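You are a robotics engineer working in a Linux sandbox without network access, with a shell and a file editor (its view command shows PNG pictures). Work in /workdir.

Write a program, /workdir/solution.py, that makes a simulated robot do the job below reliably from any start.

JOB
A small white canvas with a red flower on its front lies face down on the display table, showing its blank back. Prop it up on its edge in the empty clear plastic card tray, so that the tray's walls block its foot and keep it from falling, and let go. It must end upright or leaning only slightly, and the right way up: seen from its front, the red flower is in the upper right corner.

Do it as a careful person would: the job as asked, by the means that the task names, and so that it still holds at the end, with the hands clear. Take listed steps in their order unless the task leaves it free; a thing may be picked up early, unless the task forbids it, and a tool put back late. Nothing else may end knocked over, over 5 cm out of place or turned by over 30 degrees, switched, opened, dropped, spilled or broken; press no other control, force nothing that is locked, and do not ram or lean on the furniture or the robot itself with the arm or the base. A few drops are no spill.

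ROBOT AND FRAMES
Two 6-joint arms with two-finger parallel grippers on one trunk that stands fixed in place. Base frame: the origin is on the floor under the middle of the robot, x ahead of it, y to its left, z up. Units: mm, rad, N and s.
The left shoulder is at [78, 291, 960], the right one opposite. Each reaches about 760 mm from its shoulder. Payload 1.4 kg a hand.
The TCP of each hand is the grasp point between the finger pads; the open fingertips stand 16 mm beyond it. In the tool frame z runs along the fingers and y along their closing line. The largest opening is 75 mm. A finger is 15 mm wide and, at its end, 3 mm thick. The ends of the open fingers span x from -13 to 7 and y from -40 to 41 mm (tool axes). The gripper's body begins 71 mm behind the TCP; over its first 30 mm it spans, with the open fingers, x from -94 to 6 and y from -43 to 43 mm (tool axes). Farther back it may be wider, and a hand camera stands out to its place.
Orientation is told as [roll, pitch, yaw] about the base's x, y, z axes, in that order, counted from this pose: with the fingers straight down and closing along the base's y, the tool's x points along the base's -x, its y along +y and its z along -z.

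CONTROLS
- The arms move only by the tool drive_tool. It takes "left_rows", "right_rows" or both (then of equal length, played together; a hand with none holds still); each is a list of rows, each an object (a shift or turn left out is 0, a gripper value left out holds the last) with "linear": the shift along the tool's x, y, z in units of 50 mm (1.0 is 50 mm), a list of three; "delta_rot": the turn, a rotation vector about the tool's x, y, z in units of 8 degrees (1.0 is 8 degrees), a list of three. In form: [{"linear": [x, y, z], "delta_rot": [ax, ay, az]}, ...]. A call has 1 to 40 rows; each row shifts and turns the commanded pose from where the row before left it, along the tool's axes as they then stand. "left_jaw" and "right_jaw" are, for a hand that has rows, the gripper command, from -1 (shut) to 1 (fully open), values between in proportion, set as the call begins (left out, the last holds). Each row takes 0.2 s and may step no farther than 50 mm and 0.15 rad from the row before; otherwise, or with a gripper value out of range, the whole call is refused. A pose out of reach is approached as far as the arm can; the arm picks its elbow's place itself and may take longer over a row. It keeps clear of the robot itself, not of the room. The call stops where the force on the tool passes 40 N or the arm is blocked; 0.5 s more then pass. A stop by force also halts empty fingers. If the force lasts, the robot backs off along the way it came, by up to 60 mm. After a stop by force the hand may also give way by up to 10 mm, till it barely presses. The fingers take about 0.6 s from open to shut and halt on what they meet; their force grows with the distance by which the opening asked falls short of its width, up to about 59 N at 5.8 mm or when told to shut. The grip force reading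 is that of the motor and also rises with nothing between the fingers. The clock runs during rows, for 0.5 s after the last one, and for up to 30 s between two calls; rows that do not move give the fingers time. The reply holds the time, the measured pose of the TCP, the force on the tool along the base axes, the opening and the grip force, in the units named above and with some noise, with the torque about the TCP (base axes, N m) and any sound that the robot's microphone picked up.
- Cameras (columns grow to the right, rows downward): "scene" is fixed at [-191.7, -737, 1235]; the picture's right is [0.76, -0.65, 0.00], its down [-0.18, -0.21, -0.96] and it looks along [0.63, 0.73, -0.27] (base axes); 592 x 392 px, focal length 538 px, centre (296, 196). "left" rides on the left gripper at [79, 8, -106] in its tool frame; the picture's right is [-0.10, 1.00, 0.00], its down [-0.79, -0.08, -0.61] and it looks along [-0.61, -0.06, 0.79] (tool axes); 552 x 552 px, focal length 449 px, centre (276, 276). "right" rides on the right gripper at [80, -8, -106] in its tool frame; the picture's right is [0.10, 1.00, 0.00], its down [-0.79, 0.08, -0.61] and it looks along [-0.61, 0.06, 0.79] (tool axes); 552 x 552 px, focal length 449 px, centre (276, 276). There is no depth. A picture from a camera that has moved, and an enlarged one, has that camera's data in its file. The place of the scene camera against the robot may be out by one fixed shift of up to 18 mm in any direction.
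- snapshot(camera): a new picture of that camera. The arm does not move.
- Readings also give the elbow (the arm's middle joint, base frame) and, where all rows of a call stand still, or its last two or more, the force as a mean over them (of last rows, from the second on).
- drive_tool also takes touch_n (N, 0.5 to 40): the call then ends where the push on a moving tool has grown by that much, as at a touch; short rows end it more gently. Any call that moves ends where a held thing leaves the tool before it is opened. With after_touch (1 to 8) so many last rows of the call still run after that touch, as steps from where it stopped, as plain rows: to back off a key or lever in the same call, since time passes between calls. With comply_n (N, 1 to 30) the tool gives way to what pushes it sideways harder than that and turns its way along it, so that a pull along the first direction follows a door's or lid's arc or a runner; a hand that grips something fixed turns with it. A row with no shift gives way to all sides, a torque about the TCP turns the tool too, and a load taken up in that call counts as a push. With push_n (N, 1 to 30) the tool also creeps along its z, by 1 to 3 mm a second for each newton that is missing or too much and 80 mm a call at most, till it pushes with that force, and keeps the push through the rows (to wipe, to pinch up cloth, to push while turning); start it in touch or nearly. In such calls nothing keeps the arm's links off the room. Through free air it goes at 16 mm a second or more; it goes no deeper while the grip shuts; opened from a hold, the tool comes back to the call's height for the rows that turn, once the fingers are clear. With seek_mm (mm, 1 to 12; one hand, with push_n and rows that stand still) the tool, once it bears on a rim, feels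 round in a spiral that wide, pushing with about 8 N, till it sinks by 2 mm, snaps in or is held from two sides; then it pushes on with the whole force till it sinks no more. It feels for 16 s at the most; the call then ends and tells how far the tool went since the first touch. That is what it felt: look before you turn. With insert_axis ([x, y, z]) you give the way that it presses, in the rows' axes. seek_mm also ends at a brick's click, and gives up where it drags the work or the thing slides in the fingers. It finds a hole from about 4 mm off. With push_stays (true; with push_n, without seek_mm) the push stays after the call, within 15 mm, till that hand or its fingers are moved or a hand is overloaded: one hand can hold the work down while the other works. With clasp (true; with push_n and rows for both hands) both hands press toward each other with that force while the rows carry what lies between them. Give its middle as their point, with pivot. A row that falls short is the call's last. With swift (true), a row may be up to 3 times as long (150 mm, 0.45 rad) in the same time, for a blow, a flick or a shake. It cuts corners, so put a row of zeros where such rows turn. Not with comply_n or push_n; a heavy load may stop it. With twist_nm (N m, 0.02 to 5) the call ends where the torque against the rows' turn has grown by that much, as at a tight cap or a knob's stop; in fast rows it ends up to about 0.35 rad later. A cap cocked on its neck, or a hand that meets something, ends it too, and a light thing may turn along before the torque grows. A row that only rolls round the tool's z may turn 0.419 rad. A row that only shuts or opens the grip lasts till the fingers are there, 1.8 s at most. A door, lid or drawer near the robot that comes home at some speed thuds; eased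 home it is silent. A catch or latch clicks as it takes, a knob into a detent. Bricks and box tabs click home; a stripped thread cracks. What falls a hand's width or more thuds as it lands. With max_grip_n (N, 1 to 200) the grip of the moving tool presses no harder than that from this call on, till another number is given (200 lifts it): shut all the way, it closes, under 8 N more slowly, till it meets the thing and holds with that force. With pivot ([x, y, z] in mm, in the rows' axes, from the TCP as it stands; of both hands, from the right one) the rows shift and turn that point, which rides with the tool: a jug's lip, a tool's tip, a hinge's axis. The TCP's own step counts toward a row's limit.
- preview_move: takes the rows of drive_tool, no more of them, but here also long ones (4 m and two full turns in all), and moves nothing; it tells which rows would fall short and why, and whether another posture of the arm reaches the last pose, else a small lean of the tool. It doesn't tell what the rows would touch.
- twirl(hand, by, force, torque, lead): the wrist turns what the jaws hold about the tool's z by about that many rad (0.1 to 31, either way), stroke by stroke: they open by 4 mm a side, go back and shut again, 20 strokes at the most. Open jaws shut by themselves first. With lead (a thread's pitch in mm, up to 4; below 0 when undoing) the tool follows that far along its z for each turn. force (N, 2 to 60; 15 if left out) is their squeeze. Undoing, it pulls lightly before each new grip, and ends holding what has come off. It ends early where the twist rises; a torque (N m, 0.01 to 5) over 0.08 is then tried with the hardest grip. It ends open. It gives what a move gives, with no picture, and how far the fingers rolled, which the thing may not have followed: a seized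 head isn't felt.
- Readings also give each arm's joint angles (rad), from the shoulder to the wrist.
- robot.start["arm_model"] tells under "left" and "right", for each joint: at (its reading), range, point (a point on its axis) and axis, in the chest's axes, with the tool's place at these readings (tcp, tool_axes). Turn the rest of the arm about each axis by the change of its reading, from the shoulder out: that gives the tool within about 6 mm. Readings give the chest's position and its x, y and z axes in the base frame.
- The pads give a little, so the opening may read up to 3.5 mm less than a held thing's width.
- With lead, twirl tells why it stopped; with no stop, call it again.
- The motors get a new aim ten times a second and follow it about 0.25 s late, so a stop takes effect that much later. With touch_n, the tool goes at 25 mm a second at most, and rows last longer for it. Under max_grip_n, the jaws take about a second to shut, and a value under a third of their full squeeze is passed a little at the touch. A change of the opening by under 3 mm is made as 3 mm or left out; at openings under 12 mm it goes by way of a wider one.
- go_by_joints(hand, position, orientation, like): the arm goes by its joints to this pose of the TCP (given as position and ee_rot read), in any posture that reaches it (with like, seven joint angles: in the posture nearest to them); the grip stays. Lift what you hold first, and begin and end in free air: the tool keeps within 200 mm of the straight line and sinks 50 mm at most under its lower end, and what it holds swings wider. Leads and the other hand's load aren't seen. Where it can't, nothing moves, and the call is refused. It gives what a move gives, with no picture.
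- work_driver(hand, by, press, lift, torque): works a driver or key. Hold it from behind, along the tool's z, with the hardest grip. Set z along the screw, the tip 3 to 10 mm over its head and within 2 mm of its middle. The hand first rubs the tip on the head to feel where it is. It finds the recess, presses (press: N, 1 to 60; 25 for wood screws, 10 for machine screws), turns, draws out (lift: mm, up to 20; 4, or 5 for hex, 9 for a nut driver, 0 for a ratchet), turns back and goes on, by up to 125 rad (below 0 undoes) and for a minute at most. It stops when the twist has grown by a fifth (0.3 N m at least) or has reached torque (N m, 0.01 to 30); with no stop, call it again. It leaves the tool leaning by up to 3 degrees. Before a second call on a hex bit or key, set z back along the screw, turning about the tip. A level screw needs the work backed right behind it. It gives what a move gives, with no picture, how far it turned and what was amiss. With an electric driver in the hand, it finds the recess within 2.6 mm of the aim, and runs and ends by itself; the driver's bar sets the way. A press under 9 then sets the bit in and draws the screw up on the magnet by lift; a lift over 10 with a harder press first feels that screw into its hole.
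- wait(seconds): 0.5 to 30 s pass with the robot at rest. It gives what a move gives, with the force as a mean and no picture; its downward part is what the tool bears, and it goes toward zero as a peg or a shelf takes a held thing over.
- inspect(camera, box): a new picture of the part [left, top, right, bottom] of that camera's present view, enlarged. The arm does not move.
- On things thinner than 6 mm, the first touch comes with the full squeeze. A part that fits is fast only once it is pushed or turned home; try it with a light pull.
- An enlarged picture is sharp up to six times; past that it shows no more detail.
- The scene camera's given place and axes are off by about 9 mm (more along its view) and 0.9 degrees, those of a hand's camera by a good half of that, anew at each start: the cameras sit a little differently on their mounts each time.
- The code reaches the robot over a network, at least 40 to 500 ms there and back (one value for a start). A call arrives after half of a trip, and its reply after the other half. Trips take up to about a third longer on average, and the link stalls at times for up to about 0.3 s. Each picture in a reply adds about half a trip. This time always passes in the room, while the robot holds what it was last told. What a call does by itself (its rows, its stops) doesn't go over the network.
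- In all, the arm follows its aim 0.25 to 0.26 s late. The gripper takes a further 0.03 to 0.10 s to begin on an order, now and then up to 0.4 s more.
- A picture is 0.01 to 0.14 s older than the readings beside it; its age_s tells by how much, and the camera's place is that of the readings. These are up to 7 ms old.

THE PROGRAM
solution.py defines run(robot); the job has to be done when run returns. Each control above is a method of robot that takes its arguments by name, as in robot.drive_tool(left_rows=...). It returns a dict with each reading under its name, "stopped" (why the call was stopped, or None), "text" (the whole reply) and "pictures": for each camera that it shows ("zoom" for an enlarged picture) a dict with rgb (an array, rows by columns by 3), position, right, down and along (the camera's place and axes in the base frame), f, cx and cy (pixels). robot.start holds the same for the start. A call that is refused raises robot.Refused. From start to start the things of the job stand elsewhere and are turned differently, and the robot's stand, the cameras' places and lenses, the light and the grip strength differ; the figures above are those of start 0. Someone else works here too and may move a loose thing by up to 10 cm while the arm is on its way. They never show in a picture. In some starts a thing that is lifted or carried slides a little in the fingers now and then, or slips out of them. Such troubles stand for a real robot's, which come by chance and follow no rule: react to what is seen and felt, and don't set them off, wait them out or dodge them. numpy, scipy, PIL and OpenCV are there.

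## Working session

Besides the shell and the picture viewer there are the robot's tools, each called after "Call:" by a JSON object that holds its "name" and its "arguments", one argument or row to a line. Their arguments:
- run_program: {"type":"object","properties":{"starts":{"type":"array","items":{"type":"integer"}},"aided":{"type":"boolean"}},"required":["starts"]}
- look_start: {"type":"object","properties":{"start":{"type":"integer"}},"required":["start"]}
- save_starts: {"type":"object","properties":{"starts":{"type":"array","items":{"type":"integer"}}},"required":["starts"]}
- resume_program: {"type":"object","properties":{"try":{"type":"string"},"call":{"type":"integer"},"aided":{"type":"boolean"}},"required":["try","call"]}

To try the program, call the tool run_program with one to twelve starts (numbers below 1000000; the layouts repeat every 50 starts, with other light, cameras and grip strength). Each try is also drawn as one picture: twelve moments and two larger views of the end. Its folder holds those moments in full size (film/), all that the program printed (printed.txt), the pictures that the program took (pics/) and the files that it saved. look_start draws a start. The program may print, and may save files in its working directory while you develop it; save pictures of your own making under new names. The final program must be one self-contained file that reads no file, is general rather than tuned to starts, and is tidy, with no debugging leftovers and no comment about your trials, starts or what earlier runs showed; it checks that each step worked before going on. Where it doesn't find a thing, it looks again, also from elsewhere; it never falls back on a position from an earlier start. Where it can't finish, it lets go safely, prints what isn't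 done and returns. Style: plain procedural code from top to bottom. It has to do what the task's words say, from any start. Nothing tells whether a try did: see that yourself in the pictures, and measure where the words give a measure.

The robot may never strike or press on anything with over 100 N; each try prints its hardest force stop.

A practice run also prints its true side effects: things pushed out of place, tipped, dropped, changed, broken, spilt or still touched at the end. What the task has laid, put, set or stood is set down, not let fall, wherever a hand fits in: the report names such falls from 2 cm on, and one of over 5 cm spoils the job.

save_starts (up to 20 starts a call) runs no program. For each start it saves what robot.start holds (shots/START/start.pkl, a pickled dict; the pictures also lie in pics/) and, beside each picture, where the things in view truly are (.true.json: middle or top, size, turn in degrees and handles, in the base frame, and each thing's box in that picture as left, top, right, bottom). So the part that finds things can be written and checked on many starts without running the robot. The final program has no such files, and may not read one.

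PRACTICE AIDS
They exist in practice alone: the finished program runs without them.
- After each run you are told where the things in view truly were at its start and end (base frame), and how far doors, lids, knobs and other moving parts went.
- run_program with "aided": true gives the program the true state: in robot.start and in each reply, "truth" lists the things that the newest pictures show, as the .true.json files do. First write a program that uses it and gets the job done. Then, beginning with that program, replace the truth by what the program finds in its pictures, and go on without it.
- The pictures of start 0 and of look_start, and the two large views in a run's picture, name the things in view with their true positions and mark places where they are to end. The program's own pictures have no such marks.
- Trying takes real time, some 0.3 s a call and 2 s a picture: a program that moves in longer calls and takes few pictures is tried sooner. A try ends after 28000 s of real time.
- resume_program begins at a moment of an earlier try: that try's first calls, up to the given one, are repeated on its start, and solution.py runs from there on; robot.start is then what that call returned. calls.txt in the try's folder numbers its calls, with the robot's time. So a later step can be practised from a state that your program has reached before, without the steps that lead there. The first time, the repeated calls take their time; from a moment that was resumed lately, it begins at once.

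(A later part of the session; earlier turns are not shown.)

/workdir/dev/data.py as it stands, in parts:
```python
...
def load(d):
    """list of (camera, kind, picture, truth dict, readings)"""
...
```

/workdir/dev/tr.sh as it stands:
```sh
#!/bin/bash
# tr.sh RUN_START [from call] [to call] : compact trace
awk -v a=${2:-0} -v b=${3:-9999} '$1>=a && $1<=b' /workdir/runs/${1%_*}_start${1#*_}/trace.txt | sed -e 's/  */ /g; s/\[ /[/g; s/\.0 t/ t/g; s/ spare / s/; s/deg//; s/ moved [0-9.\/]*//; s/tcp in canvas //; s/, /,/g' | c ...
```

```bash
cd /workdir/dev; cat parts/d_job.py
```

```text
# Finding things

def match(arm, view, seen, known):
    """Correct the arm's pose, and its view's, so that a thing seen comes to lie where it is known to be."""
    correct(arm, known @ inverse(seen) @ hand(arm))
    view.pose = hand(arm) @ arm.camera


def level(arm, view, canvas):
    """Take a resting canvas as the measure of what is level and where the table is."""
    rest = at_rest(canvas)
    drift = at(rest @ inverse(canvas) @ hand(arm)) - at(hand(arm))
    rest = moved(rest, -drift * [1, 1, 0])
    match(arm, view, canvas, rest)
    return rest


def find_again(view, canvas, reach):
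    """A resting canvas, looked for around where it was."""
    fits = find_canvas(view, at(canvas), reach, lies(canvas)), fit_canvas(view, canvas, [18, 18, 10, 3, 3, 5])
    seen, score = max(fits, key=lambda fit: fit[1])
    if score < 1.3:
        raise Setback('the canvas was not where it had been seen')
    return alike(seen, canvas)


def find_tray(arm, view, around, reach, canvas, known, within):
    """The tray's pose, if it shows clearly, or at least shows near where it is known to be."""
    leeway, hidden = [30, 30, 3, 1, 1, 30], at(canvas, CANVAS_HULL)
    guesses = tray_guesses(view, around, reach, hidden) + ([] if known is None else [known])
    rough, _ = best_fit(view, TRAY, guesses, leeway, hidden)
    tray, score = best_fit(look_closely(arm, at(rough) + 35 * Z, 125), TRAY, [rough] + guesses, leeway, hidden)
    if score < 0.9:
        if known is None:
            return None
        guesses = [guess for guess in [tray] + guesses if close(guess, known, within, 12)]
        tray, score = best_fit(look_closely(arm, at(known) + 35 * Z, 125), TRAY, guesses, leeway, hidden)
        if score < 0.5 or not close(tray, known, within, 12):
            return None
    return pose(about(Z, heading_of(rot(tray)[:, 0])), at(tray))


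def park(arm):
    arm.tilt, arm.offset = np.eye(3), np.zeros(3)
    go(arm, pose(pointing(0, 70), [380, 350 if arm.name == 'left' else -350, 1000]), pace=40)


def look_over(arm, scene, target):
    """Whether the arm's camera shows the canvas, the table's edge and the tray; if so, they go into the scene."""
    view = look(arm)
    canvas, score = find_canvas(view, target, 220, True)
    if score < 1.6:
        canvas, score = find_canvas(view, target, 220, False)
        if score < 1.4:
            return False
    canvas = level(arm, view, canvas)
    edge = find_table_edge(view, canvas, pose(position=[at(canvas)[0] - 90, 0, TABLE]), 110, 15)
    tray = find_tray(arm, view, target - 30 * Y, 190, canvas, scene.tray, 45)
    if edge is None or tray is None:
        return False
    shown = by_flower(view, canvas)
    away = -Z if lies(canvas) else at(canvas) - at(view.pose)
    front = rot(canvas)[:, 1] * np.sign(rot(canvas)[:, 1] @ away)
    top = rot(canvas)[:, 2] * np.sign(rot(canvas)[:, 2] @ (scene.top if lies(canvas) else Z))
    scene.canvas = pose(np.array([np.cross(front, top), front, top]).T, at(canvas)) if shown is None else at_rest(shown)
    scene.edge, scene.tray = edge, tray
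    return True


def survey(left, right, scene):
    """Look over the table from one place after another."""
    park(left)
    for arm, heading, x, y in ((right, 30, 630, -35), (right, 20, 700, -70), (left, -30, 680, -30),
                               (right, 5, 640, -180), (left, -10, 640, 100)):
        target = np.array([x, y, TABLE])
        options = [viewpoint(arm, target, distance, heading, down, 15) for distance in (450, 490) for down in (50, 45, 40)]
        go(arm, easiest(arm, options, lambda goal: [goal], 3), pace=40)
        found = look_over(arm, scene, target)
        park(arm)
        if found:
            return
    raise Setback('the canvas and the tray were not found')


def inset(thing, edge):
    """How far a pose lies in from the table's edge."""
    return at(inverse(edge) @ thing)[0]


def near_side(scene):
    """The sign of the canvas's own x on the side that is toward the robot."""
    along = rot(scene.canvas)[:, 0] @ rot(scene.edge)[:, 0]
    if abs(along) < (0.7 if lies(scene.canvas) else 0) or (not lies(scene.canvas) and scene.canvas[2, 2] < 0.7):
        raise Setback('the canvas is turned so that it cannot be set upright')
    return -np.sign(along)


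# Drawing the canvas over the table's edge

def look_from_near(arm, scene):
    for _ in range(3):
        target = at(scene.canvas)
        options = [viewpoint(arm, target, distance, heading, down, 12)
                   for heading in (-10, -20, -30) for down in (30, 22) for distance in (270, 320)]
        go(arm, easiest(arm, options, lambda goal: [goal]))
        view = look(arm)
        scene.canvas = level(arm, view, find_again(view, scene.canvas, 120))
        if np.linalg.norm(at(scene.canvas) - target) < 35:
            break
    scene.edge = find_table_edge(view, scene.canvas, scene.edge, 35, 7)
    if scene.edge is None:
        raise Setback("the table's edge was not seen")


def pull(arm, scene, distance):
    """Hook the shut fingers over the canvas's far edge and draw it toward the robot."""
    canvas, inward, leftward = scene.canvas, rot(scene.edge)[:, 0], rot(scene.edge)[:, 1]
    start = at(canvas) + 12 * leftward
    local, way = (start - at(canvas)) @ rot(canvas), inward @ rot(canvas)
    far = start + inward * np.min((HALF - local * np.sign(way)) / (np.abs(way) + 1e-9)) + HALF[1] * Z

    def strokes(option):
        dip, swing = option
        R = pointing(heading_of(inward) + swing, dip)
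        depth = min(13, 20 * np.tan(np.radians(dip)))
        hooked = pose(R, far + depth / np.sin(np.radians(dip)) * R[:, 2] - R @ FINGERTIP)
        return [moved(hooked, 5 * inward), moved(hooked, 5 * inward + 35 * Z), moved(hooked, -distance * inward)]

    option = easiest(arm, itertools.product((35, 30, 25, 20), (0, -10, -20)), strokes, 3)
    behind, above, drawn = strokes(option)
    open_to(arm, 0, max_grip_n=10)
    go(arm, moved(above, 25 * Z - 50 * inward))
    settle(arm, above)
    go(arm, behind, pace=10, free=False)
    go(arm, drawn, pace=6, free=False)
    go(arm, moved(drawn, 6 * inward + 12 * Z), moved(drawn, 60 * Z), pace=12)
    open_to(arm, 75)


def draw_over_edge(arm, scene):
    look_from_near(arm, scene)
    extra = 5.0
    for _ in range(7):
        missing = inset(scene.canvas, scene.edge) - OVER_EDGE
        if missing < 5:
            return
        pull(arm, scene, missing + extra)
        scene.canvas = moved(scene.canvas, -missing * rot(scene.edge)[:, 0])
        look_from_near(arm, scene)
        left_over = inset(scene.canvas, scene.edge) - OVER_EDGE
        if left_over < missing + 3:
            extra = min(extra + 0.7 * left_over, 10)
    raise Setback("the canvas did not come over the table's edge")


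# Watching from the side

def start_watching(arm, scene):
    """Post the camera to the left, where it sees the work between the open fingers, and take the scene as it shows it."""
    target = (at(standing_spot(scene)) + at(scene.tray)) / 2 + 50 * Z
    headings = sorted((-68, -62, -56, -50), key=lambda heading: abs(about(Z, heading)[:, 0] @ rot(scene.tray)[:, 0]))
    options = [viewpoint(arm, target, distance, heading, down, 9)
               for heading in headings for down in (24, 20) for distance in (530, 490)]
    go(arm, moved(hand(arm), max(0, 930 - at(hand(arm))[2]) * Z), easiest(arm, options, lambda goal: [goal]))
    view = look(arm)
    canvas = find_again(view, scene.canvas, 120)
    zoom = look_closely(arm, at(canvas), 110)
    canvas = level(arm, zoom, best_fit(zoom, CANVAS, [canvas], [20, 20, 20, 4, 4, 4])[0])
    if not close(canvas, scene.canvas, 45, 10):
        raise Setback('the canvas was not where it had been seen')
    view.pose = zoom.pose
    scene.canvas, scene.edge = canvas, canvas @ inverse(scene.canvas) @ scene.edge
    tray = find_tray(arm, view, at(scene.tray), 130, canvas, scene.tray, 45)
    if tray is not None:
        scene.tray = tray


def see_resting(watcher, canvas):
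    """The canvas where it is believed to rest, and the picture of it."""
    view = look_closely(watcher, at(canvas), 120)
    seen, score = fit_canvas(view, canvas, [8, 8, 4, 4, 3, 5])
    if score < 1.3:
        raise Setback('the canvas was not where it had been seen')
    return seen, view


def held(arm):
    return hand(arm) @ arm.grip


def carry(arm, *goals, **manner):
    go(arm, *[goal @ inverse(arm.grip) for goal in goals], **manner)
    if arm.width < 15:
        raise Setback('the canvas slipped out of the fingers')


def see_held(arm, watcher, surely=True):
    """See the held canvas. It can slide only along the pads; the rest of the difference corrects the arm's pose."""
    view = look_closely(watcher, at(held(arm)), 130)
    hidden = at(hand(arm), HAND_HULL)
    canvas, score = fit_canvas(view, held(arm), [5, 4, 9, 2, 5, 2.5], hidden)
    if score < 1.6 or not surely:
        wider = fit_canvas(view, held(arm), [12, 10, 14, 4, 9, 5], hidden)
        canvas, score = wider if wider[1] > score else (canvas, score)
    if score < 1.3:
        raise Setback('the canvas was not seen in the hand')
    seen = inverse(hand(arm)) @ canvas
    arm.grip = pose(turn(Y * turn_of(rot(seen) @ rot(arm.grip).T)) @ rot(arm.grip), at(seen) * [1, 0, 1])
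    correct(arm, canvas @ inverse(arm.grip))
    return view


def hold_at(arm, watcher, goal, within):
    for _ in range(4):
        settle(arm, goal @ inverse(arm.grip), pace=15, within=max(2.5, within / 2))
        see_held(arm, watcher)
        if close(held(arm), goal, within, 2.5):
            break


# Standing the canvas up

def corner_grip(side, dip, depth, drop):
    """The canvas's pose in a hand that holds it by its faces, near an upper corner."""
    return inverse(pose(pointing(90 + 90 * side, dip), [side * (HALF[0] - depth), 0, HALF[2] - drop]))


def backed(tool, distance):
    return tool @ pose(position=-distance * Z)


def shut_on_canvas(arm, grip):
    open_to(arm, 0, max_grip_n=35)
    drive(arm, [{}] * 2)
    if not 18 < arm.width < 29:
        raise Setback('the fingers did not get the canvas')
    arm.grip = grip


def standing_spot(scene):
    """Where the canvas is to stand on the table: where it is, but well in from the edge."""
    if not lies(scene.canvas):
        return scene.canvas
    heading = heading_of(rot(scene.canvas)[:, 0])
    shift = (50 - inset(scene.canvas, scene.edge)) * rot(scene.edge)[:, 0] + 6 * rot(scene.canvas)[:, 2]
    return at_rest(pose(about(Z, heading), at(scene.canvas) + shift))


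def take_bearings(arm, watcher, scene, outlook):
    """Look at the canvas with both cameras, so that the arm's pose comes to agree with the watcher's."""
    go(arm, moved(outlook, 70 * Z), outlook, pace=30)
    view = look(arm)
    seen = find_again(view, scene.canvas, 60)
    if not close(seen, scene.canvas, 50, 12) or not close(see_resting(watcher, scene.canvas)[0], scene.canvas, 8, 4):
        raise Setback('the canvas was not where it had been seen')
    match(arm, view, seen, scene.canvas)


def pick_up(arm, watcher, scene):
    """Take the lying canvas by its faces where it juts out."""
    canvas, edge, inward = scene.canvas, scene.edge, rot(scene.edge)[:, 0]

    def grasp(dip):
        tool = canvas @ inverse(corner_grip(scene.side, dip, 15, 35))
        return moved(tool, (-4 - inset(tool @ pose(position=16 * Z), edge)) * inward)

    def poses(dip):
        standing = scene.spot @ inverse(canvas) @ grasp(dip)
        return [grasp(dip), backed(grasp(dip), 50), standing, moved(standing, 30 * Z)]

    tool = grasp(easiest(arm, sorted(range(-30, 36, 5), key=lambda dip: abs(dip - 12)), poses))
    take_bearings(arm, watcher, scene, moved(tool @ pose(position=[50, 0, -80]), 75 * Z))
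    go(arm, moved(backed(tool, 60), 30 * Z), backed(tool, 55), pace=20)
    open_to(arm, 60)
    settle(arm, backed(tool, 20), pace=12, within=3.5)
    open_to(arm, 37)
    go(arm, tool, pace=8, free=False)
    shut_on_canvas(arm, inverse(tool) @ canvas)


def set_down(arm, watcher, goal):
    """Lower the held canvas till it rests at a pose."""
    for press in (4, 9):
        carry(arm, moved(goal, -press * Z), pace=8, free=False)
        see_held(arm, watcher)
        gap = height(held(arm)) - height(goal)
        if gap < 2.5:
            return
    if gap > 8:
        raise Setback('the canvas did not come down')


def stand_up(arm, watcher, scene):
    """Roll the lying canvas onto its lower edge. If the flower then shows it upside down, lay it back."""
    lying, spot = held(arm), scene.spot
    path = [at_height(pose(rot(between(lying, spot, share)), at(between(lying, spot, share ** 0.5))), clearance)
            for share, clearance in ((0.01, 14), (0.12, 24), (0.3, 32), (0.5, 32), (0.75, 32), (1, 32))]
    carry(arm, *path, pace=15)
    arm.tilt = np.eye(3)
    shown = by_flower(see_held(arm, watcher, surely=False), held(arm))
    if shown is not None and shown[2, 2] < 0.7:
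        scene.top = -rot(lying)[:, 2]
        carry(arm, *path[::-1], pace=15)
        carry(arm, lying, pace=8, free=False)
        release(arm, 0)
        raise Setback('the canvas came up the wrong way round')
    hold_at(arm, watcher, at_height(spot, 12), 6)
    set_down(arm, watcher, spot)
    scene.canvas = at_rest(held(arm))


def reach_round(arm, watcher, scene, grip):
    """Bring the open fingers round a canvas that stands free."""
    tool = scene.canvas @ inverse(grip)
    outlooks = [viewpoint(arm, at(scene.canvas), distance, heading, down, 12)
                for heading in (30, 20) for down in (20, 12) for distance in (280, 320)]
    take_bearings(arm, watcher, scene, easiest(arm, outlooks, lambda goal: [goal]))
    go(arm, moved(backed(tool, 110), 30 * Z))
    settle(arm, backed(tool, 70), pace=15)
    go(arm, tool, pace=10, free=False)


def shift_grip(arm, scene, grip):
    """With the fingers loosely round the standing canvas, slide the hand to another grip."""
    holding, tool = hand(arm), scene.canvas @ inverse(grip)
    arm.grip = None
    open_to(arm, 52)
    settle(arm, *[between(holding, tool, share) for share in (0.25, 0.5, 0.75, 1)], pace=12, within=4)


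# Setting the canvas into the tray

def seat(tray, end, lean, yaw):
    R = rot(tray) @ about(Z, 180 * end + yaw) @ about(X, lean)
    return at_height(pose(R, at(tray) + HALF[2] * R[:, 2] + (abs(yaw) / 2 - 5) * rot(tray)[:, 1]), TRAY_FLOOR)


def tipped(goal, side, angle, shift, clearance):
    """A seated pose raised, tipped about its near lower corner and shifted away from the near wall."""
    corner = pose(position=HALF * [side, 0, -1])
    return at_height(goal @ corner @ pose(about(Y, side * angle), -side * shift * X) @ inverse(corner), clearance)


def raised(scene, canvas):
    return tipped(canvas, scene.side, TIP_ANGLE, 0, OVER_WALL)


def crossing(scene, goal):
    """Where the canvas comes over the tray's tall wall: near the table's edge, away from what stands behind."""
    back = scene.side * rot(goal)[:, 0]
    shift = np.clip(inset(goal, scene.edge) - 55, 0, 100) * max(0, -back @ rot(scene.edge)[:, 0])
    return tipped(goal, scene.side, TIP_ANGLE, -shift, OVER_WALL)


def placing_grips(scene):
    """Grips for the way into the tray: higher and steeper where the hand has to pass over the tray's neighbours."""
    if abs(rot(scene.tray)[:, 0] @ rot(scene.edge)[:, 0]) < 0.65:
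        return [corner_grip(scene.side, 30, 35, 18)]
    return [corner_grip(scene.side, dip, 35, 32) for dip in (25, 20, 30, 15, 35, 10, 40)]


def plan_placing(arm, scene, grips, starts=()):
    """Choose a seat in the tray, and one of the grips, with which the arm gets the canvas there."""
    options = sorted(itertools.product((0, 1), (0, -4, 4, -8, 8), (0, -4, 4, -8, 8), range(len(grips))),
                     key=lambda option: abs(option[1]) + abs(option[2]) + 0.5 * option[3])

    def poses(option):
        goal = seat(scene.tray, *option[:3])
        stages = [goal, tipped(goal, scene.side, TIP_ANGLE, 9, 72), crossing(scene, goal), *starts]
        return [stage @ inverse(grips[option[3]]) for stage in stages]

    option = easiest(arm, options, poses, 4)
    return seat(scene.tray, *option[:3]), grips[option[3]]


def in_tray(canvas, tray):
    """Whether both lower corners of the canvas are down between the tray's walls."""
    corners = at(inverse(tray) @ canvas, HALF * [[-1, 0, -1], [1, 0, -1]])
    return bool((np.abs(corners) < [75, 27, 52]).all())


def bring_over_tray(arm, watcher, scene):
    """Carry the canvas over the tray's tall wall, look at the tray once more, and give the seat in it."""
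    for _ in range(3):
        lifted = at_height(held(arm), OVER_WALL)
        goal, _ = plan_placing(arm, scene, [arm.grip])
        carry(arm, *[between(lifted, crossing(scene, goal), share) for share in np.linspace(0, 1, 5)], pace=20)
        see_held(arm, watcher)
        tray = find_tray(watcher, look(watcher), at(scene.tray), 130, held(arm), scene.tray, 20)
        if tray is None:
            break
        before, scene.tray = scene.tray, tray
        if close(tray, before, 20, 6):
            return tray @ inverse(before) @ goal
    raise Setback('the tray was not where it had been seen')


def set_into_tray(arm, watcher, scene):
    """Dip the near corner in, draw it against the near wall so that the far corner clears, and lower the canvas."""
    carry(arm, at_height(held(arm), 25), raised(scene, held(arm)), pace=15)
    see_held(arm, watcher)
    for _ in range(4):
        goal = bring_over_tray(arm, watcher, scene)
        hold_at(arm, watcher, crossing(scene, goal), 8)
        carry(arm, at_height(crossing(scene, goal), 76), pace=12)
        hold_at(arm, watcher, tipped(goal, scene.side, TIP_ANGLE, 9, 72), 4)
        stages = (TIP_ANGLE, 9, 47), (TIP_ANGLE, -8, 47), (0, -10, 44), (0, -8, 34)
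        carry(arm, *[tipped(goal, scene.side, *stage) for stage in stages], pace=6, free=False)
        see_held(arm, watcher)
        if in_tray(held(arm), scene.tray):
            goal = tipped(goal, scene.side, 0, -2, TRAY_FLOOR)
            carry(arm, at_height(goal, 14), pace=8, free=False)
            see_held(arm, watcher)
            set_down(arm, watcher, goal)
            scene.canvas = at_height(at_rest(held(arm)), TRAY_FLOOR)
            release(arm, 1)
            return
    raise Setback('the canvas did not go into the tray')


def release(arm, rise):
    """Open the fingers a little and draw the hand back, rising as it goes or not."""
    holding = hand(arm)
    arm.grip = None
    open_to(arm, 42)
    go(arm, moved(backed(holding, 12), 12 * rise * Z), moved(backed(holding, 55), 35 * rise * Z), pace=10, free=False)
    go(arm, moved(backed(holding, 100), 50 * Z))


def is_done(scene):
    return scene.canvas[2, 2] > 0.94 and in_tray(scene.canvas, scene.tray) and height(scene.canvas) < 12


def check_result(watcher, scene):
    scene.canvas, view = see_resting(watcher, scene.canvas)
    shown = by_flower(view, scene.canvas)
    scene.canvas = scene.canvas if shown is None else shown
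    tray = find_tray(watcher, look(watcher), at(scene.tray), 130, scene.canvas, scene.tray, 20)
    scene.tray = scene.tray if tray is None else tray
    if not is_done(scene):
        raise Setback('the canvas was not seen upright in the tray')


# The job

def do_job(left, right, scene):
    survey(left, right, scene)
    if is_done(scene):
        return
    scene.side = near_side(scene)
    if lies(scene.canvas):
        draw_over_edge(left, scene)
    start_watching(left, scene)
    scene.spot = standing_spot(scene)
    _, grip = plan_placing(right, scene, placing_grips(scene), [scene.spot, raised(scene, scene.spot)])
    if lies(scene.canvas):
        pick_up(right, left, scene)
        stand_up(right, left, scene)
        shift_grip(right, scene, grip)
    else:
        reach_round(right, left, scene, grip)
    shut_on_canvas(right, inverse(hand(right)) @ scene.canvas)
    set_into_tray(right, left, scene)
    check_result(left, scene)


def put_back(arm, scene):
    """Stand a held canvas back on the table."""
    if arm.grip is not None and arm.width > 18:
        canvas = held(arm)
        clearance = 30 if close(canvas, scene.spot, 45, 180) else OVER_WALL
        carry(arm, *[at_height(between(canvas, scene.spot, share), clearance) for share in np.linspace(0, 1, 5)], pace=15)
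        carry(arm, moved(scene.spot, -8 * Z), pace=8, free=False)


def let_go(arm, scene):
    """Free the hand and take it away from the table."""
    try:
        put_back(arm, scene)
        if arm.grip is not None or at(hand(arm))[2] < 930:
            release(arm, not lies(scene.canvas) or abs(hand(arm)[2, 1]) < 0.7)
    except Setback as setback:
        print(f'Setback while letting go: {setback}.')
    arm.grip = None
    open_to(arm, 75)
    park(arm)


def run(robot):
    left, right = make_arm(robot, 'left'), make_arm(robot, 'right')
    scene = SimpleNamespace(top=Y, tray=None)
    for _ in range(5):
        try:
            do_job(left, right, scene)
            print('Done: the canvas stands upright in the tray.')
            return
        except Setback as setback:
            print(f'Setback: {setback}.')
        let_go(right, scene)
        let_go(left, scene)
    print('Not done: the canvas does not stand upright in the tray.')
```

```bash
cd /workdir/dev; cat wrap.py; ./tr.sh 027_5 30 60; cat summ.py
```

```text
# ---------------------------------------------------------------- development logging
import pickle as _pk, traceback as _tb, time as _time
np.set_printoptions(precision=1, suppress=True, linewidth=220)
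_LOG = []; _TR = {}; _F = open('trace.txt', 'w'); _N = [0, 0.0]; _DEPTH = [0]
def _say(*a):
    print(f'{_N[0]:3d} {_N[1]:5.1f}', ' ' * _DEPTH[0], *a, file=_F, flush=True)
def _p(T):
    if T is None: return 'None'
    R = T[:3, :3]; k = np.abs(R[2]).argmax()
    return f'[{T[0,3]:.1f} {T[1,3]:.1f} {T[2,3]:.1f} hx{heading_of(R[:,0]):.1f} up{"xyz"[k]}{"+-"[int(R[2,k]<0)]} t{np.degrees(np.arccos(min(1,abs(R[2,k])))):.1f}]'
def _truth():
    o = ''
    for k, t in _TR.items():
        o += f" {k}={[int(v) for v in t.get('centre') or t.get('top')]} y{t.get('yaw')} t{t.get('tilt')}"
    return o
class _Proxy:
    def __init__(s, r): s.r = r; s.start = r.start; s.Refused = r.Refused; s._t(r.start)
    def _t(s, r):
        T = r.get('truth') or []
        if isinstance(T, dict): T = T['things']
        for t in T:
            if t['name'] == 'red flower canvas': _TR['C'] = t
            if t['name'] in ('right card tray', 'right acrylic card tray'): _TR['T'] = t
    def __getattr__(s, n):
        def f(**k):
            r = getattr(s.r, n)(**k); _N[0] += 1; _N[1] = r.get('time', _N[1]); s._t(r)
            if n in ('snapshot', 'inspect'): _LOG.append(('pic', _N[0], k, r['pictures'], dict(_TR)))
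            if n == 'drive_tool':
                h = 'left' if 'left_rows' in k else 'right'
                extra = [l for l in r['text'].split('\n') if ':' not in l or l.split(':')[0] not in r]
                _LOG.append(('drive', _N[0], h, {a: b for a, b in r.items() if a not in ('pictures', 'truth')}))
                if r['stopped'] or any('sound' in a or 'hear' in a for a in r): _say('!!', r['stopped'], {a: r[a] for a in r if 'sound' in a or 'hear' in a})
                if extra: _say('??', extra)
            return r
        return f
def _wrap(name, show):
    g = globals(); f = g.get(name)
    if f is None: return
    def w(*a, **k):
        if show is None: _say('>', name); _DEPTH[0] += 1
        try: r = f(*a, **k)
        except Setback as e:
            if name == 'do_job': _say('SETBACK', e, [x.name for x in _tb.extract_tb(e.__traceback__) if x.name != 'w'], _truth())
            raise
        finally:
            if show is None: _DEPTH[0] -= 1
        if show: show(r, *a, **k)
        return r
    g[name] = w
def _go(r, arm, *goals, **k):
    H = hand(arm); _LOG.append(('go', _N[0], arm.name, solve(arm, goals[-1])[0], arm.q.copy(), arm.aim.copy(), arm.sag.copy(), arm.grip is not None, k.get('free', True))); _say('go', arm.name[0], at(goals[-1]), 'err', at(H) - at(goals[-1]), f'{apart(H, goals[-1])[1]:.1f}deg spare {solve(arm, goals[-1])[1]:.0f} w{arm.width}', _truth().split(' T=')[0])
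def _fit(r, view, model, guesses, leeway, hidden=None):
    _LOG.append(('fit', _N[0], 'C' if model is CANVAS else 'T', SimpleNamespace(**vars(view)), r, guesses, dict(_TR), [], hidden, leeway))
    _say('FIT', 'C' if model is CANVAS else 'T', _p(r[0]), f'score {r[1]:.2f} moved {apart(r[0], guesses[0])[0]:.1f}/{apart(r[0], guesses[0])[1]:.1f} |', _truth())
_wrap('fit_canvas', lambda r, view, guess, leeway, hidden=None: _fit(r, view, CANVAS, [guess], leeway, hidden))
_wrap('go', _go); _wrap('best_fit', _fit)
_wrap('open_to', lambda r, arm, w, **k: _say('jaw', arm.name[0], w, '->', arm.width, _truth().split(' T=')[0]))
_wrap('level', lambda r, arm, *a: _say('level', _p(r), 'tilt', np.degrees(turn_of(arm.tilt)), 'offset', arm.offset))
_wrap('find_table_edge', lambda r, v, c, *a: (_say('EDGE', _p(r), r is not None and f'inset {inset(c, r):.1f}'), _LOG.append(('edge', _N[0], SimpleNamespace(**vars(v)), (r, 0), c, dict(_TR)))))
_wrap('see_held', lambda r, arm, w, **k: _say('held h', f'{height(held(arm)):.1f}', 'tcp in canvas', at(inverse(arm.grip)), f'dip {np.degrees(np.arcsin(-inverse(arm.grip)[2,2])):.1f}', 'corr', np.degrees(turn_of(arm.tilt)), arm.offset))
_wrap('by_flower', lambda r, *a: _say('flower', _p(r)))
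_wrap('easiest', lambda r, *a: isinstance(r, np.ndarray) or _say('chose', r))
for _n in 'do_job survey look_from_near pull draw_over_edge start_watching pick_up stand_up set_down plan_placing shift_grip reach_round take_bearings check_result set_into_tray find_tray bring_over_tray release let_go take_standing verify'.split(): _wrap(_n, None)
_run = run
def run(robot):
    t0 = _time.process_time()
    try: _run(_Proxy(robot))
    except Exception as e:
        _say('EXC', repr(e), [f.name for f in _tb.extract_tb(e.__traceback__) if f.name != 'w'], '' if isinstance(e, Setback) else _tb.format_exc()); print('FAILED', repr(e))
    _say('end cpu', _time.process_time() - t0, _truth())
    _pk.dump(_LOG, open('log.pkl', 'wb'))
 30 73.3 FIT T [642.1 -102.9 745.4 hx88.5 upz+ t0.4] score 0.78 | C=[622,31,752] y-179 t90 T=[640,-105,785] y88 t0
 31 73.3 FIT T [642.5 -103.2 745.1 hx88.5 upz+ t0.5] score 0.82 | C=[622,31,752] y-179 t90 T=[640,-105,785] y88 t0
 31 73.3 > plan_placing
 31 73.3 chose (0,-4,-8,0)
 31 73.3 > pick_up
 31 73.3 chose 5
 31 73.3 > take_bearings
 32 84.8 go r [504. 5.3 827.5] err [-3.3 1.6 -0.4] 0.2 s11 w75.0 C=[622,31,752] y-179 t90
 33 84.8 FIT C [654.2 41.4 760.2 hx12.7 upy- t7.4] score 1.40 | C=[622,31,752] y-179 t90 T=[640,-105,785] y88 t0
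 33 84.8 FIT C [601.4 30.2 765.8 hx-0.3 upy- t3.3] score 1.72 | C=[622,31,752] y-179 t90 T=[640,-105,785] y88 t0
 34 84.8 FIT C [630.5 25.0 752.6 hx1.6 upy- t0.1] score 1.98 | C=[622,31,752] y-179 t90 T=[640,-105,785] y88 t0
 35 90.3 go r [531.9 53.7 752.5] err [-0.2 -0.3 -0.9] 0.3 s16 w75.0 C=[622,31,752] y-179 t90
 36 91.8 jaw r 60 -> 60.1 C=[622,31,752] y-179 t90
 37 93.6 go r [566.9 51.7 752.5] err [-0.3 -1.6 0.8] 0.2 s14 w60.1 C=[622,31,752] y-179 t90
 38 95.0 jaw r 37 -> 37.0 C=[622,31,752] y-179 t90
 39 96.8 go r [586.8 50.5 752.5] err [-1.7 0.3 0.4] 0.4 s12 w37.0 C=[622,31,752] y-179 t90
 40 98.6 jaw r 0 -> 24.4 C=[623,31,753] y-179 t90
 41 99.8 > stand_up
 42 106.0 go r [614.3 30.6 859.1] err [-0.5 0. -3.2] 0.4 s27 w24.4 C=[642,31,824] y-179 t1
 43 106.0 FIT C [648.9 26.1 826.6 hx1.2 upz+ t1.4] score 1.67 | C=[642,31,824] y-179 t1 T=[640,-105,785] y88 t0
 43 106.0 FIT C [648.8 26.1 826.6 hx1.2 upz+ t1.3] score 1.72 | C=[642,31,824] y-179 t1 T=[640,-105,785] y88 t0
 43 106.0 held h 24.3 [-35.7 -0. 28.2] dip 2.3 corr [-2.6 -0.1 1.3] [31.1 -9.9 -9.7]
 43 106.0 flower [648.8 26.1 826.6 hx1.2 upz+ t1.3]
 44 109.8 go r [621.1 30.8 841.2] err [-0.6 -0.6 0.3] 0.4 s26 w24.4 C=[650,37,812] y-178 t0
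 45 109.8 FIT C [656.9 31.7 814.6 hx1.5 upz+ t0.5] score 1.89 | C=[650,37,812] y-178 t0 T=[640,-105,785] y88 t0
 45 109.8 held h 12.9 [-36.8 -0. 26.5] dip 1.9 corr [-2.5 -0.1 1.1] [31. -9.2 -9.7]
 45 109.8 > set_down
 46 112.9 go r [620. 30.7 823.5] err [0.2 3.5 5.4] 0.6 s26 w24.4 C=[652,38,802] y-178 t1
 47 112.9 FIT C [658.9 33.2 804.1 hx1.7 upz+ t0.8] score 1.83 | C=[652,38,802] y-178 t1 T=[640,-105,785] y88 t0
 47 112.9 held h 2.3 [-38.3 -0. 25.3] dip 2.5 corr [-2.4 -0.1 1.2] [31.1 -11.6 -9.7]
 47 112.9 > shift_grip
 48 115.6 jaw r 52 -> 51.5 C=[653,39,801] y-178 t0
 49 118.8 go r [639.9 32.6 844. ] err [1. 0.1 3.4] 0.3 s15 w51.5 C=[653,39,801] y-178 t0
 50 121.0 jaw r 0 -> 24.4 C=[653,38,801] y-178 t1
 51 122.2 > set_into_tray
 52 125.9 !! stopped in row 14 (right hand): the held thing left the tool; the commanded pose is now the measured one {'heard': 'thud'}
 52 125.9 SETBACK stopped in row 14 (right hand): the held thing left the tool; the commanded pose is now the measured one ['do_job','set_into_tray','carry','go','drive']
 52 125.9 > let_go
 52 125.9 > release
 53 127.5 jaw r 42 -> 42.0 C=[301,-15,77] y-3 t114
 54 130.6 go r [565.5 32. 1024.2] err [0.5 0.9 -0. ] 0.3 s22 w42.0 C=[301,-15,77] y-3 t114
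 55 132.4 go r [522.5 30.6 1052.4] err [-0.4 1.6 -0.9] 0.3 s24 w42.0 C=[301,-15,77] y-3 t114
 56 133.8 jaw r 75 -> 75.0 C=[301,-15,77] y-3 t114
 57 137.8 go r [380. -350. 1000.] err [1. -1. 1.1] 0.1 s28 w75.0 C=[301,-15,77] y-3 t114
 57 137.8 > let_go
 58 139.0 jaw l 75 -> 75.0 C=[301,-15,77] y-3 t114
 59 141.8 go l [380. 350. 1000.] err [0.8 -0.5 -3.7] 0.8 s28 w75.0 C=[301,-15,77] y-3 t114
 59 141.8 > do_job
 59 141.8 > survey
 60 143.2 go l [380. 350. 1000.] err [-1.8 -2.1 -1.3] 0.8 s28 w75.0 C=[301,-15,77] y-3 t114
import sys,pickle,glob,re
from main import *
for d in sorted(glob.glob(f'/workdir/runs/{sys.argv[1]}_start*'),key=lambda s:int(s.split('start')[1])):
    t=open(d+'/trace.txt').read().split('\n'); L=pickle.load(open(d+'/log.pkl','rb'))
    hs=[]; prev=None; slides=[]
    for i,l in enumerate(t):
        m=re.search(r'held h \S+ tcp in canvas \[\s*(\S+)\s+(\S+)\s+(\S+?)\s*\] dip (\S+)',l)
        if 'jaw r 0 ' in l: prev=None
        if m:
            g=np.array([float(m[1]),float(m[3]),float(m[4])]); hs.append(float(re.search(r'score (\S+)',t[i-1])[1]))
            if prev is not None and np.abs(g-prev).max()>5.5: slides.append((int(l.split()[0]),(g-prev).round().tolist()))
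            prev=g
    T=[round(float(e[4][1]),2) for e in L if e[0]=='fit' and e[2]=='T'][1::2]
    print(d.split('start')[1],'pulls',sum('> pull' in l for l in t),'over',sum('> bring_over' in l for l in t),'heldmin',min(hs or [0]),'tray',T,'slides',slides)
    for l in t:
        if 'SETBACK' in l or 'EXC' in l or '!!' in l or '??' in l: print('    ',re.sub(' +',' ',l)[:260])
```

```bash
cd /workdir/runs; ls; ls 027_start5 027_start5/film; sed -n 45,60p 027_start5/calls.txt | cut -c1-260
```

```text
002_start1
005_start0
006_start0
007_start0
008_start0
009_start0
010_start2
011_start1
011_start11
011_start16
011_start2
011_start21
011_start25
011_start3
011_start33
011_start37
011_start4
011_start5
011_start7
012_start1
013_start1
014_start1
015_start1
016_start1
017_start1
018_start25
019_start25
020_start0
020_start2
020_start3
021_start1
021_start2
021_start25
021_start3
022_start10
022_start16
022_start17
022_start33
022_start34
022_start4
022_start6
022_start7
022_start8
022_start9
023_start4
024_start4
025_start4
026_start16
026_start21
026_start33
026_start34
026_start35
026_start4
026_start6
026_start7
027_start21
027_start26
027_start28
027_start32
027_start33
027_start36
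027_start37
027_start5
027_start5:
calls.txt
film
film.png
log.pkl
pics
printed.txt
solution.py
trace.txt

027_start5/film:
00_0s.png
01_17s.png
02_37s.png
03_55s.png
04_85s.png
05_106s.png
06_128s.png
07_154s.png
08_185s.png
09_207s.png
10_244s.png
11_280s.png
45 110.1 s inspect
46 112.9 s drive_tool
47 113.2 s inspect
48 115.6 s drive_tool
49 118.8 s drive_tool
50 121.0 s drive_tool
51 122.2 s drive_tool
52 125.9 s drive_tool
53 127.5 s drive_tool
54 130.6 s drive_tool
55 132.4 s drive_tool
56 133.8 s drive_tool
57 137.8 s drive_tool
58 139.0 s drive_tool
59 141.8 s drive_tool
60 143.2 s drive_tool
```

View /workdir/runs/027_start5/film.png

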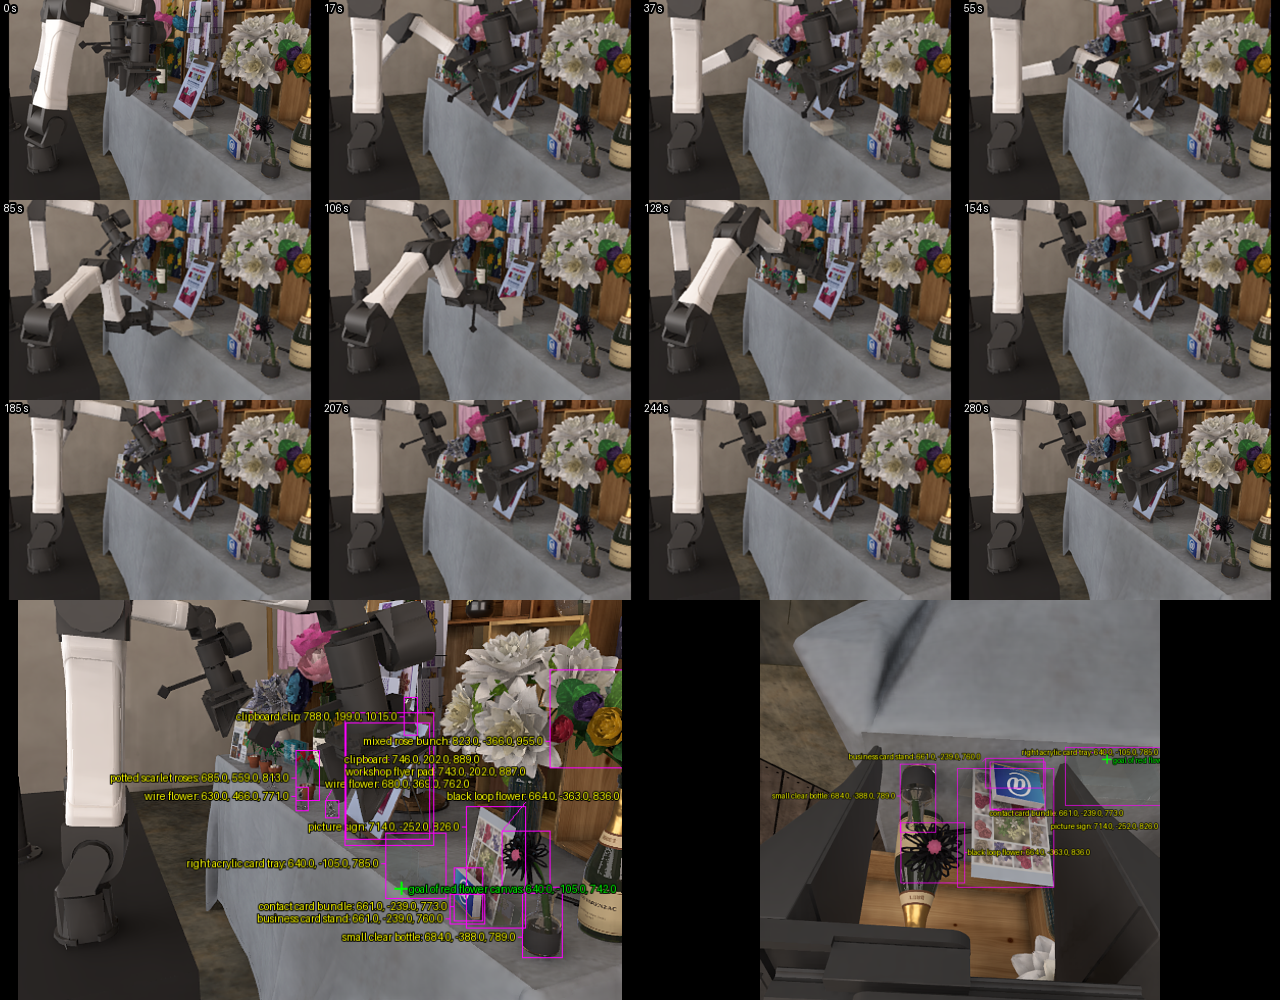

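```bash
cd /workdir/dev; cat > /tmp/q.py <<'E'
import pickle,sys
L=pickle.load(open('/workdir/runs/027_start5/log.pkl','rb'))
for e in L:
    if e[0]=='drive' and 48<=e[1]<=53: print(e[1], e[3]['text'][:900]); print()
E
python /tmp/q.py; cat /workdir/runs/027_start5/printed.txt
```

```text
48 time: 115.6
left_position: [408.6, 234.7, 1008.6]
left_ee_rot: [-0.063, -0.684, -0.831]
left_wrist_force: [2.1, -0.5, 0.8]
left_mean force: [2.34, -0.13, 0.72]
left_wrist_torque: [0.04, 0.0, 0.06]
left_width: 75.0
left_gripper_force: 0.0
left_joint angles: [0.019, 0.012, 0.0, 1.77, 0.894, 1.047, -0.707]
left_elbow: [83.0, 300.0, 1224.0]
right_position: [589.6, 43.9, 840.2]
right_ee_rot: [1.21, -1.511, -1.197]
right_wrist_force: [-2.9, -2.8, 2.7]
right_mean force: [-2.77, -3.03, 3.12]
right_wrist_torque: [-0.02, 0.07, 0.01]
right_width: 51.5
right_gripper_force: 0.0
right_joint angles: [0.75, 1.108, 0.0, 1.546, -1.054, 2.307, 0.075]
right_elbow: [246.9, -125.0, 1077.9]
right joints allow a turn about the tool's z of: [1.92, -2.094]
chest position: [-0.0, 0.1, 959.9]
chest axes: [[1.0, 0.0, 0.0], [0.0, 1.0, 0.0], [0.0, 0.0, 1.0]]

49 time: 118.8
left_position: [408.6, 234.7, 1008.6]
left_ee_rot: [-0.063, -0.684, -0.831]
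left_wrist_force: [1.3, -0.7, 0.3]
left_wrist_torque: [0.0, 0.03, 0.06]
left_width: 75.0
left_gripper_force: 0.2
left_joint angles: [0.019, 0.012, 0.0, 1.77, 0.894, 1.047, -0.707]
left_elbow: [83.0, 300.0, 1224.0]
right_position: [609.3, 44.7, 856.7]
right_ee_rot: [0.08, -1.05, -0.063]
right_wrist_force: [-9.9, -8.5, 1.3]
right_wrist_torque: [0.0, -0.12, -0.04]
right_width: 51.5
right_gripper_force: 0.0
right_joint angles: [0.67, 1.019, 0.0, 1.105, 0.065, 2.115, 0.4]
right_elbow: [252.0, -147.9, 1097.9]
right joints allow a turn about the tool's z of: [1.571, -2.443]
chest position: [-0.0, 0.1, 959.9]
chest axes: [[1.0, 0.0, 0.0], [0.0, 1.0, 0.0], [0.0, 0.0, 1.0]]

50 time: 121.0
left_position: [408.6, 234.7, 1008.6]
left_ee_rot: [-0.063, -0.684, -0.831]
left_wrist_force: [1.9, 0.4, 0.0]
left_mean force: [1.98, -0.3, 0.56]
left_wrist_torque: [0.0, 0.03, 0.04]
left_width: 75.0
left_gripper_force: 0.1
left_joint angles: [0.019, 0.012, 0.0, 1.77, 0.894, 1.047, -0.707]
left_elbow: [83.0, 300.0, 1224.0]
right_position: [610.1, 45.1, 855.5]
right_ee_rot: [0.089, -1.049, -0.066]
right_wrist_force: [-1.8, -0.3, 1.8]
right_mean force: [-2.12, -1.31, 0.89]
right_wrist_torque: [-0.1, 0.07, 0.0]
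right_width: 24.4
right_gripper_force: 33.4
right_joint angles: [0.67, 1.023, 0.0, 1.105, 0.061, 2.112, 0.401]
right_elbow: [252.0, -147.9, 1097.9]
right joints allow a turn about the tool's z of: [1.571, -2.443]
chest position: [-0.0, 0.1, 959.9]
chest axes: [[1.0, 0.0, 0.0], [0.0, 1.0, 0.0], [0.0, 0.0, 1.0]]

51 time: 122.2
left_position: [408.6, 234.7, 1008.6]
left_ee_rot: [-0.063, -0.684, -0.831]
left_wrist_force: [2.7, -0.2, 0.8]
left_mean force: [1.94, -0.3, 0.49]
left_wrist_torque: [0.05, 0.02, 0.06]
left_width: 75.0
left_gripper_force: 0.1
left_joint angles: [0.019, 0.012, 0.0, 1.77, 0.894, 1.047, -0.707]
left_elbow: [83.0, 300.0, 1224.0]
right_position: [610.1, 45.1, 855.4]
right_ee_rot: [0.089, -1.049, -0.066]
right_wrist_force: [-0.6, -0.9, 1.0]
right_mean force: [-0.67, 0.03, 0.9]
right_wrist_torque: [-0.09, 0.07, -0.05]
right_width: 24.4
right_gripper_force: 33.4
right_joint angles: [0.67, 1.023, 0.0, 1.105, 0.061, 2.112, 0.401]
right_elbow: [252.0, -147.9, 1097.9]
right joints allow a turn about the tool's z of: [1.571, -2.443]
chest position: [-0.0, 0.1, 959.9]
chest axes: [[1.0, 0.0, 0.0], [0.0, 1.0, 0.0], [0.0, 0.0, 1.0]]

52 time: 125.9
left_position: [408.5, 234.7, 1008.6]
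left_ee_rot: [-0.063, -0.684, -0.831]
left_wrist_force: [1.7, 0.0, 0.6]
left_wrist_torque: [0.02, 0.0, 0.06]
left_width: 75.0
left_gripper_force: 0.0
left_joint angles: [0.019, 0.012, 0.0, 1.77, 0.894, 1.047, -0.707]
left_elbow: [83.0, 300.0, 1224.0]
right_position: [587.2, 45.1, 983.1]
right_ee_rot: [0.18, -1.267, -0.162]
right_wrist_force: [-0.7, -1.6, -0.3]
right_wrist_torque: [0.1, -0.04, 0.04]
right_width: 0.0
right_gripper_force: 0.1
right_joint angles: [0.728, 0.728, 0.0, 1.306, -0.08, 2.238, 0.298]
right_elbow: [206.2, -170.0, 1156.7]
right joints allow a turn about the tool's z of: [1.745, -2.269]
chest position: [-0.0, 0.1, 959.9]
chest axes: [[1.0, 0.0, 0.0], [0.0, 1.0, 0.0], [0.0, 0.0, 1.0]]
heard: thud
stopped in row 14 (right hand): the held thing left the tool; the commanded pose is now the measured one

53 time: 127.5
left_position: [408.5, 234.5, 1008.5]
left_ee_rot: [-0.063, -0.684, -0.831]
left_wrist_force: [-0.4, 0.6, 1.4]
left_mean force: [-0.24, 0.12, -0.04]
left_wrist_torque: [-0.03, -0.04, 0.03]
left_width: 75.0
left_gripper_force: 0.1
left_joint angles: [0.019, 0.012, 0.0, 1.77, 0.894, 1.047, -0.707]
left_elbow: [83.0, 300.0, 1224.0]
right_position: [587.1, 44.4, 982.3]
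right_ee_rot: [0.176, -1.266, -0.16]
right_wrist_force: [-0.9, -0.6, -0.4]
right_mean force: [-0.86, -1.05, -0.37]
right_wrist_torque: [0.02, -0.03, -0.01]
right_width: 42.0
right_gripper_force: 0.2
right_joint angles: [0.726, 0.728, 0.0, 1.307, -0.079, 2.236, 0.3]
right_elbow: [206.2, -170.0, 1156.7]
right joints allow a turn about the tool's z of: [1.745, -2.269]
chest position: [-0.0, 0.1, 959.9]
chest axes: [[1.0, 0.0, 0.0], [0.0, 1.0, 0.0], [0.0, 0.0, 1.0]]

Setback: stopped in row 14 (right hand): the held thing left the tool; the commanded pose is now the measured one.
Setback: the canvas was not where it had been seen.
Setback: the canvas was not where it had been seen.
Setback: the canvas and the tray were not found.
Setback: the canvas and the tray were not found.
Not done: the canvas does not stand upright in the tray.
```

```bash
cd /workdir/dev; cat > /workdir/solution.py <<'E'
import numpy as np
from scipy.spatial.transform import Rotation as Rot
def run(robot):
    r = robot.start
    print(list(r.keys()))
    def show(r):
        T = r.get('truth') or []
        if isinstance(T, dict): T = T['things']
        c = [t for t in T if t['name'] == 'red flower canvas']
        print(r['time'], r['right_position'], r['right_width'], r['right_gripper_force'], r['stopped'], c and (c[0].get('centre'), c[0].get('yaw'), c[0].get('tilt')))
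    show(r)
    for i in range(14):
        R = Rot.from_euler('xyz', r['right_ee_rot']).as_matrix() @ np.diag([-1, 1, -1])
        d = R.T @ np.array([0, 0, 10.]) / 50
        r = robot.drive_tool(right_rows=[{'linear': d.tolist()}, {}])
        show(r)
        p = robot.snapshot(camera='left'); show({**r, **p, 'stopped': None})
        if r['right_width'] < 10: break
E
```

```text
(no output)
```

Call:
{"name": "resume_program", "arguments": {
  "try": "027_start5",
  "call": 51,
  "aided": true
}}

```text
start 5: the program ran to its end; ended at 140 s after 20 calls; force stops 0; side effects: canvas red flower on the floor; canvas red flower was dropped, not set down; picture: runs/028_start5/film.png
truly, at the start (base frame, mm): red flower canvas middle [643.0, 31.0, 752.0], turned 180.0 degrees; right card tray top [640.0, -105.0, 742.0], turned 88.0 degrees; right acrylic card tray middle [640.0, -105.0, 785.0], turned 88.0 degrees; contact card bundle middle [661.0, -239.0, 773.0], turned -104.0 degrees; black loop flower middle [664.0, -363.0, 836.0], turned -89.0 degrees; business card stand middle [661.0, -239.0, 760.0], turned -104.0 degrees; picture sign middle [714.0, -252.0, 826.0], turned -104.0 degrees; workshop flyer pad middle [743.0, 202.0, 887.0], turned -95.0 degrees
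truly, at the end (base frame, mm): right card tray top [640.0, -105.0, 742.0], turned 88.0 degrees; right acrylic card tray middle [640.0, -105.0, 785.0], turned 88.0 degrees; workshop flyer pad middle [743.0, 202.0, 887.0], turned -95.0 degrees; clipboard middle [746.0, 202.0, 889.0], turned -95.0 degrees; wire easel middle [759.0, 201.0, 834.0], turned -95.0 degrees; clipboard clip middle [788.0, 199.0, 1015.0], turned to -1.1 degrees (shut -3.0, open 25.0); contact card bundle middle [661.0, -239.0, 773.0], turned -104.0 degrees; picture sign middle [714.0, -252.0, 826.0], turned -104.0 degrees; business card stand middle [661.0, -239.0, 760.0], turned -104.0 degrees; ribbed blue vase middle [900.0, -106.0, 863.0], turned -90.0 degrees; white dahlia bouquet middle [888.0, -86.0, 988.0], turned -90.0 degrees; wire flower middle [680.0, 369.0, 762.0], turned -90.0 degrees; yellow daisy sprig middle [998.0, 55.0, 897.0], turned -89.0 degrees; black loop flower middle [664.0, -363.0, 836.0], turned -89.0 degrees; wire flower middle [630.0, 466.0, 771.0], turned -102.0 degrees; slim clear vase middle [1010.0, 41.0, 797.0], turned -90.0 degrees
truly, parts that move: clipboard clip turns from -3 (shut) to 25 (open) degrees: -1.1 at the start, -1.1 to -1.1 on the way, -1.1 at the end
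['stopped', 'text', 'time', 'left_position', 'left_ee_rot', 'left_wrist_force', 'left_mean force', 'left_wrist_torque', 'left_width', 'left_gripper_force', 'left_joint angles', 'left_elbow', 'right_position', 'right_ee_rot', 'right_wrist_force', 'right_mean force', 'right_wrist_torque', 'right_width', 'right_gripper_force', 'right_joint angles', 'right_elbow', "right joints allow a turn about the tool's z of", 'chest position', 'chest axes', 'truth', 'pictures', 'arm_model']
122.2 [610.0, 45.0, 855.5] 24.4 33.9 None ([653.0, 38.0, 801.0], -178.0, 1)
123.4 [610.0, 44.8, 856.2] 24.4 33.0 None ([653.0, 38.0, 801.0], -178.0, 1)
123.4 [610.0, 44.8, 856.2] 24.4 33.0 None ([653.0, 38.0, 801.0], -178.0, 1)
125.1 [608.4, 43.1, 858.2] 24.4 33.5 None ([650.0, 36.0, 802.0], -178.0, 1)
125.1 [608.4, 43.1, 858.2] 24.4 33.5 None ([650.0, 36.0, 802.0], -178.0, 1)
126.7 [606.5, 41.0, 859.9] 24.4 33.8 None ([647.0, 33.0, 803.0], -178.0, 2)
126.7 [606.5, 41.0, 859.9] 24.4 33.8 None ([647.0, 33.0, 803.0], -178.0, 2)
128.4 [605.3, 40.0, 866.6] 24.4 33.4 None ([645.0, 32.0, 809.0], -178.0, 3)
128.4 [605.3, 40.0, 866.6] 24.4 33.4 None ([645.0, 32.0, 809.0], -178.0, 3)
130.0 [604.4, 39.3, 876.8] 24.4 33.8 None ([645.0, 31.0, 819.0], -178.0, 3)
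130.0 [604.4, 39.3, 876.8] 24.4 33.8 None ([645.0, 31.0, 820.0], -178.0, 3)
131.7 [605.0, 39.3, 887.5] 24.4 32.8 None ([627.0, 31.0, 812.0], -179.0, 13)
131.7 [605.0, 39.3, 887.5] 24.4 32.8 None ([627.0, 31.0, 812.0], -179.0, 13)
133.3 [605.5, 39.2, 898.1] 24.4 33.2 None ([627.0, 32.0, 822.0], -179.0, 13)
133.3 [605.5, 39.2, 898.1] 24.4 33.2 None ([628.0, 32.0, 822.0], -179.0, 13)
134.9 [605.7, 39.4, 907.9] 24.4 33.3 None ([628.0, 32.0, 832.0], -179.0, 13)
134.9 [605.7, 39.4, 907.9] 24.4 33.3 None ([628.0, 32.0, 832.0], -179.0, 13)
136.6 [604.7, 37.9, 917.9] 24.4 33.1 None ([627.0, 30.0, 842.0], -179.0, 13)
136.6 [604.7, 37.9, 917.9] 24.4 33.1 None ([627.0, 30.0, 842.0], -179.0, 13)
138.9 [605.8, 40.8, 933.8] 1.3 0.1 stopped in row 2 (right hand): the held thing left the tool; the commanded pose is now the measured one ([304.0, 50.0, 76.0], 38.0, 114)
138.9 [605.8, 40.8, 933.8] 1.3 0.1 None ([291.0, 93.0, 54.0], 86.0, 114)
```

```bash
cd /workdir/dev; cat > /workdir/solution.py <<'E'
import numpy as np
from scipy.spatial.transform import Rotation as Rot
def run(robot):
    r = robot.start
    def show(r):
        T = r.get('truth') or []
        if isinstance(T, dict): T = T['things']
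        c = [t for t in T if t['name'] == 'red flower canvas']
        print(r['time'], r['right_position'], r['right_width'], r['stopped'], c and (c[0].get('centre'), c[0].get('tilt')))
    def move(r, v, **k):
        R = Rot.from_euler('xyz', r['right_ee_rot']).as_matrix() @ np.diag([-1, 1, -1])
        return robot.drive_tool(right_rows=[{'linear': (R.T @ np.array(v) / 50).tolist()}, {}], **k)
    r = move(r, [0, 0, -15.]); r = move(r, [0, 0, -12.]); show(r)
    r = robot.drive_tool(right_rows=[{}] * 4, right_jaw=-1, max_grip_n=35); show(r)
    r = move(r, [0, 0, 30.])
    for i in range(12):
        r = move(r, [0, 0, 14.])
        show(r)
        if r['right_width'] < 10: break
E
```

```text
(no output)
```

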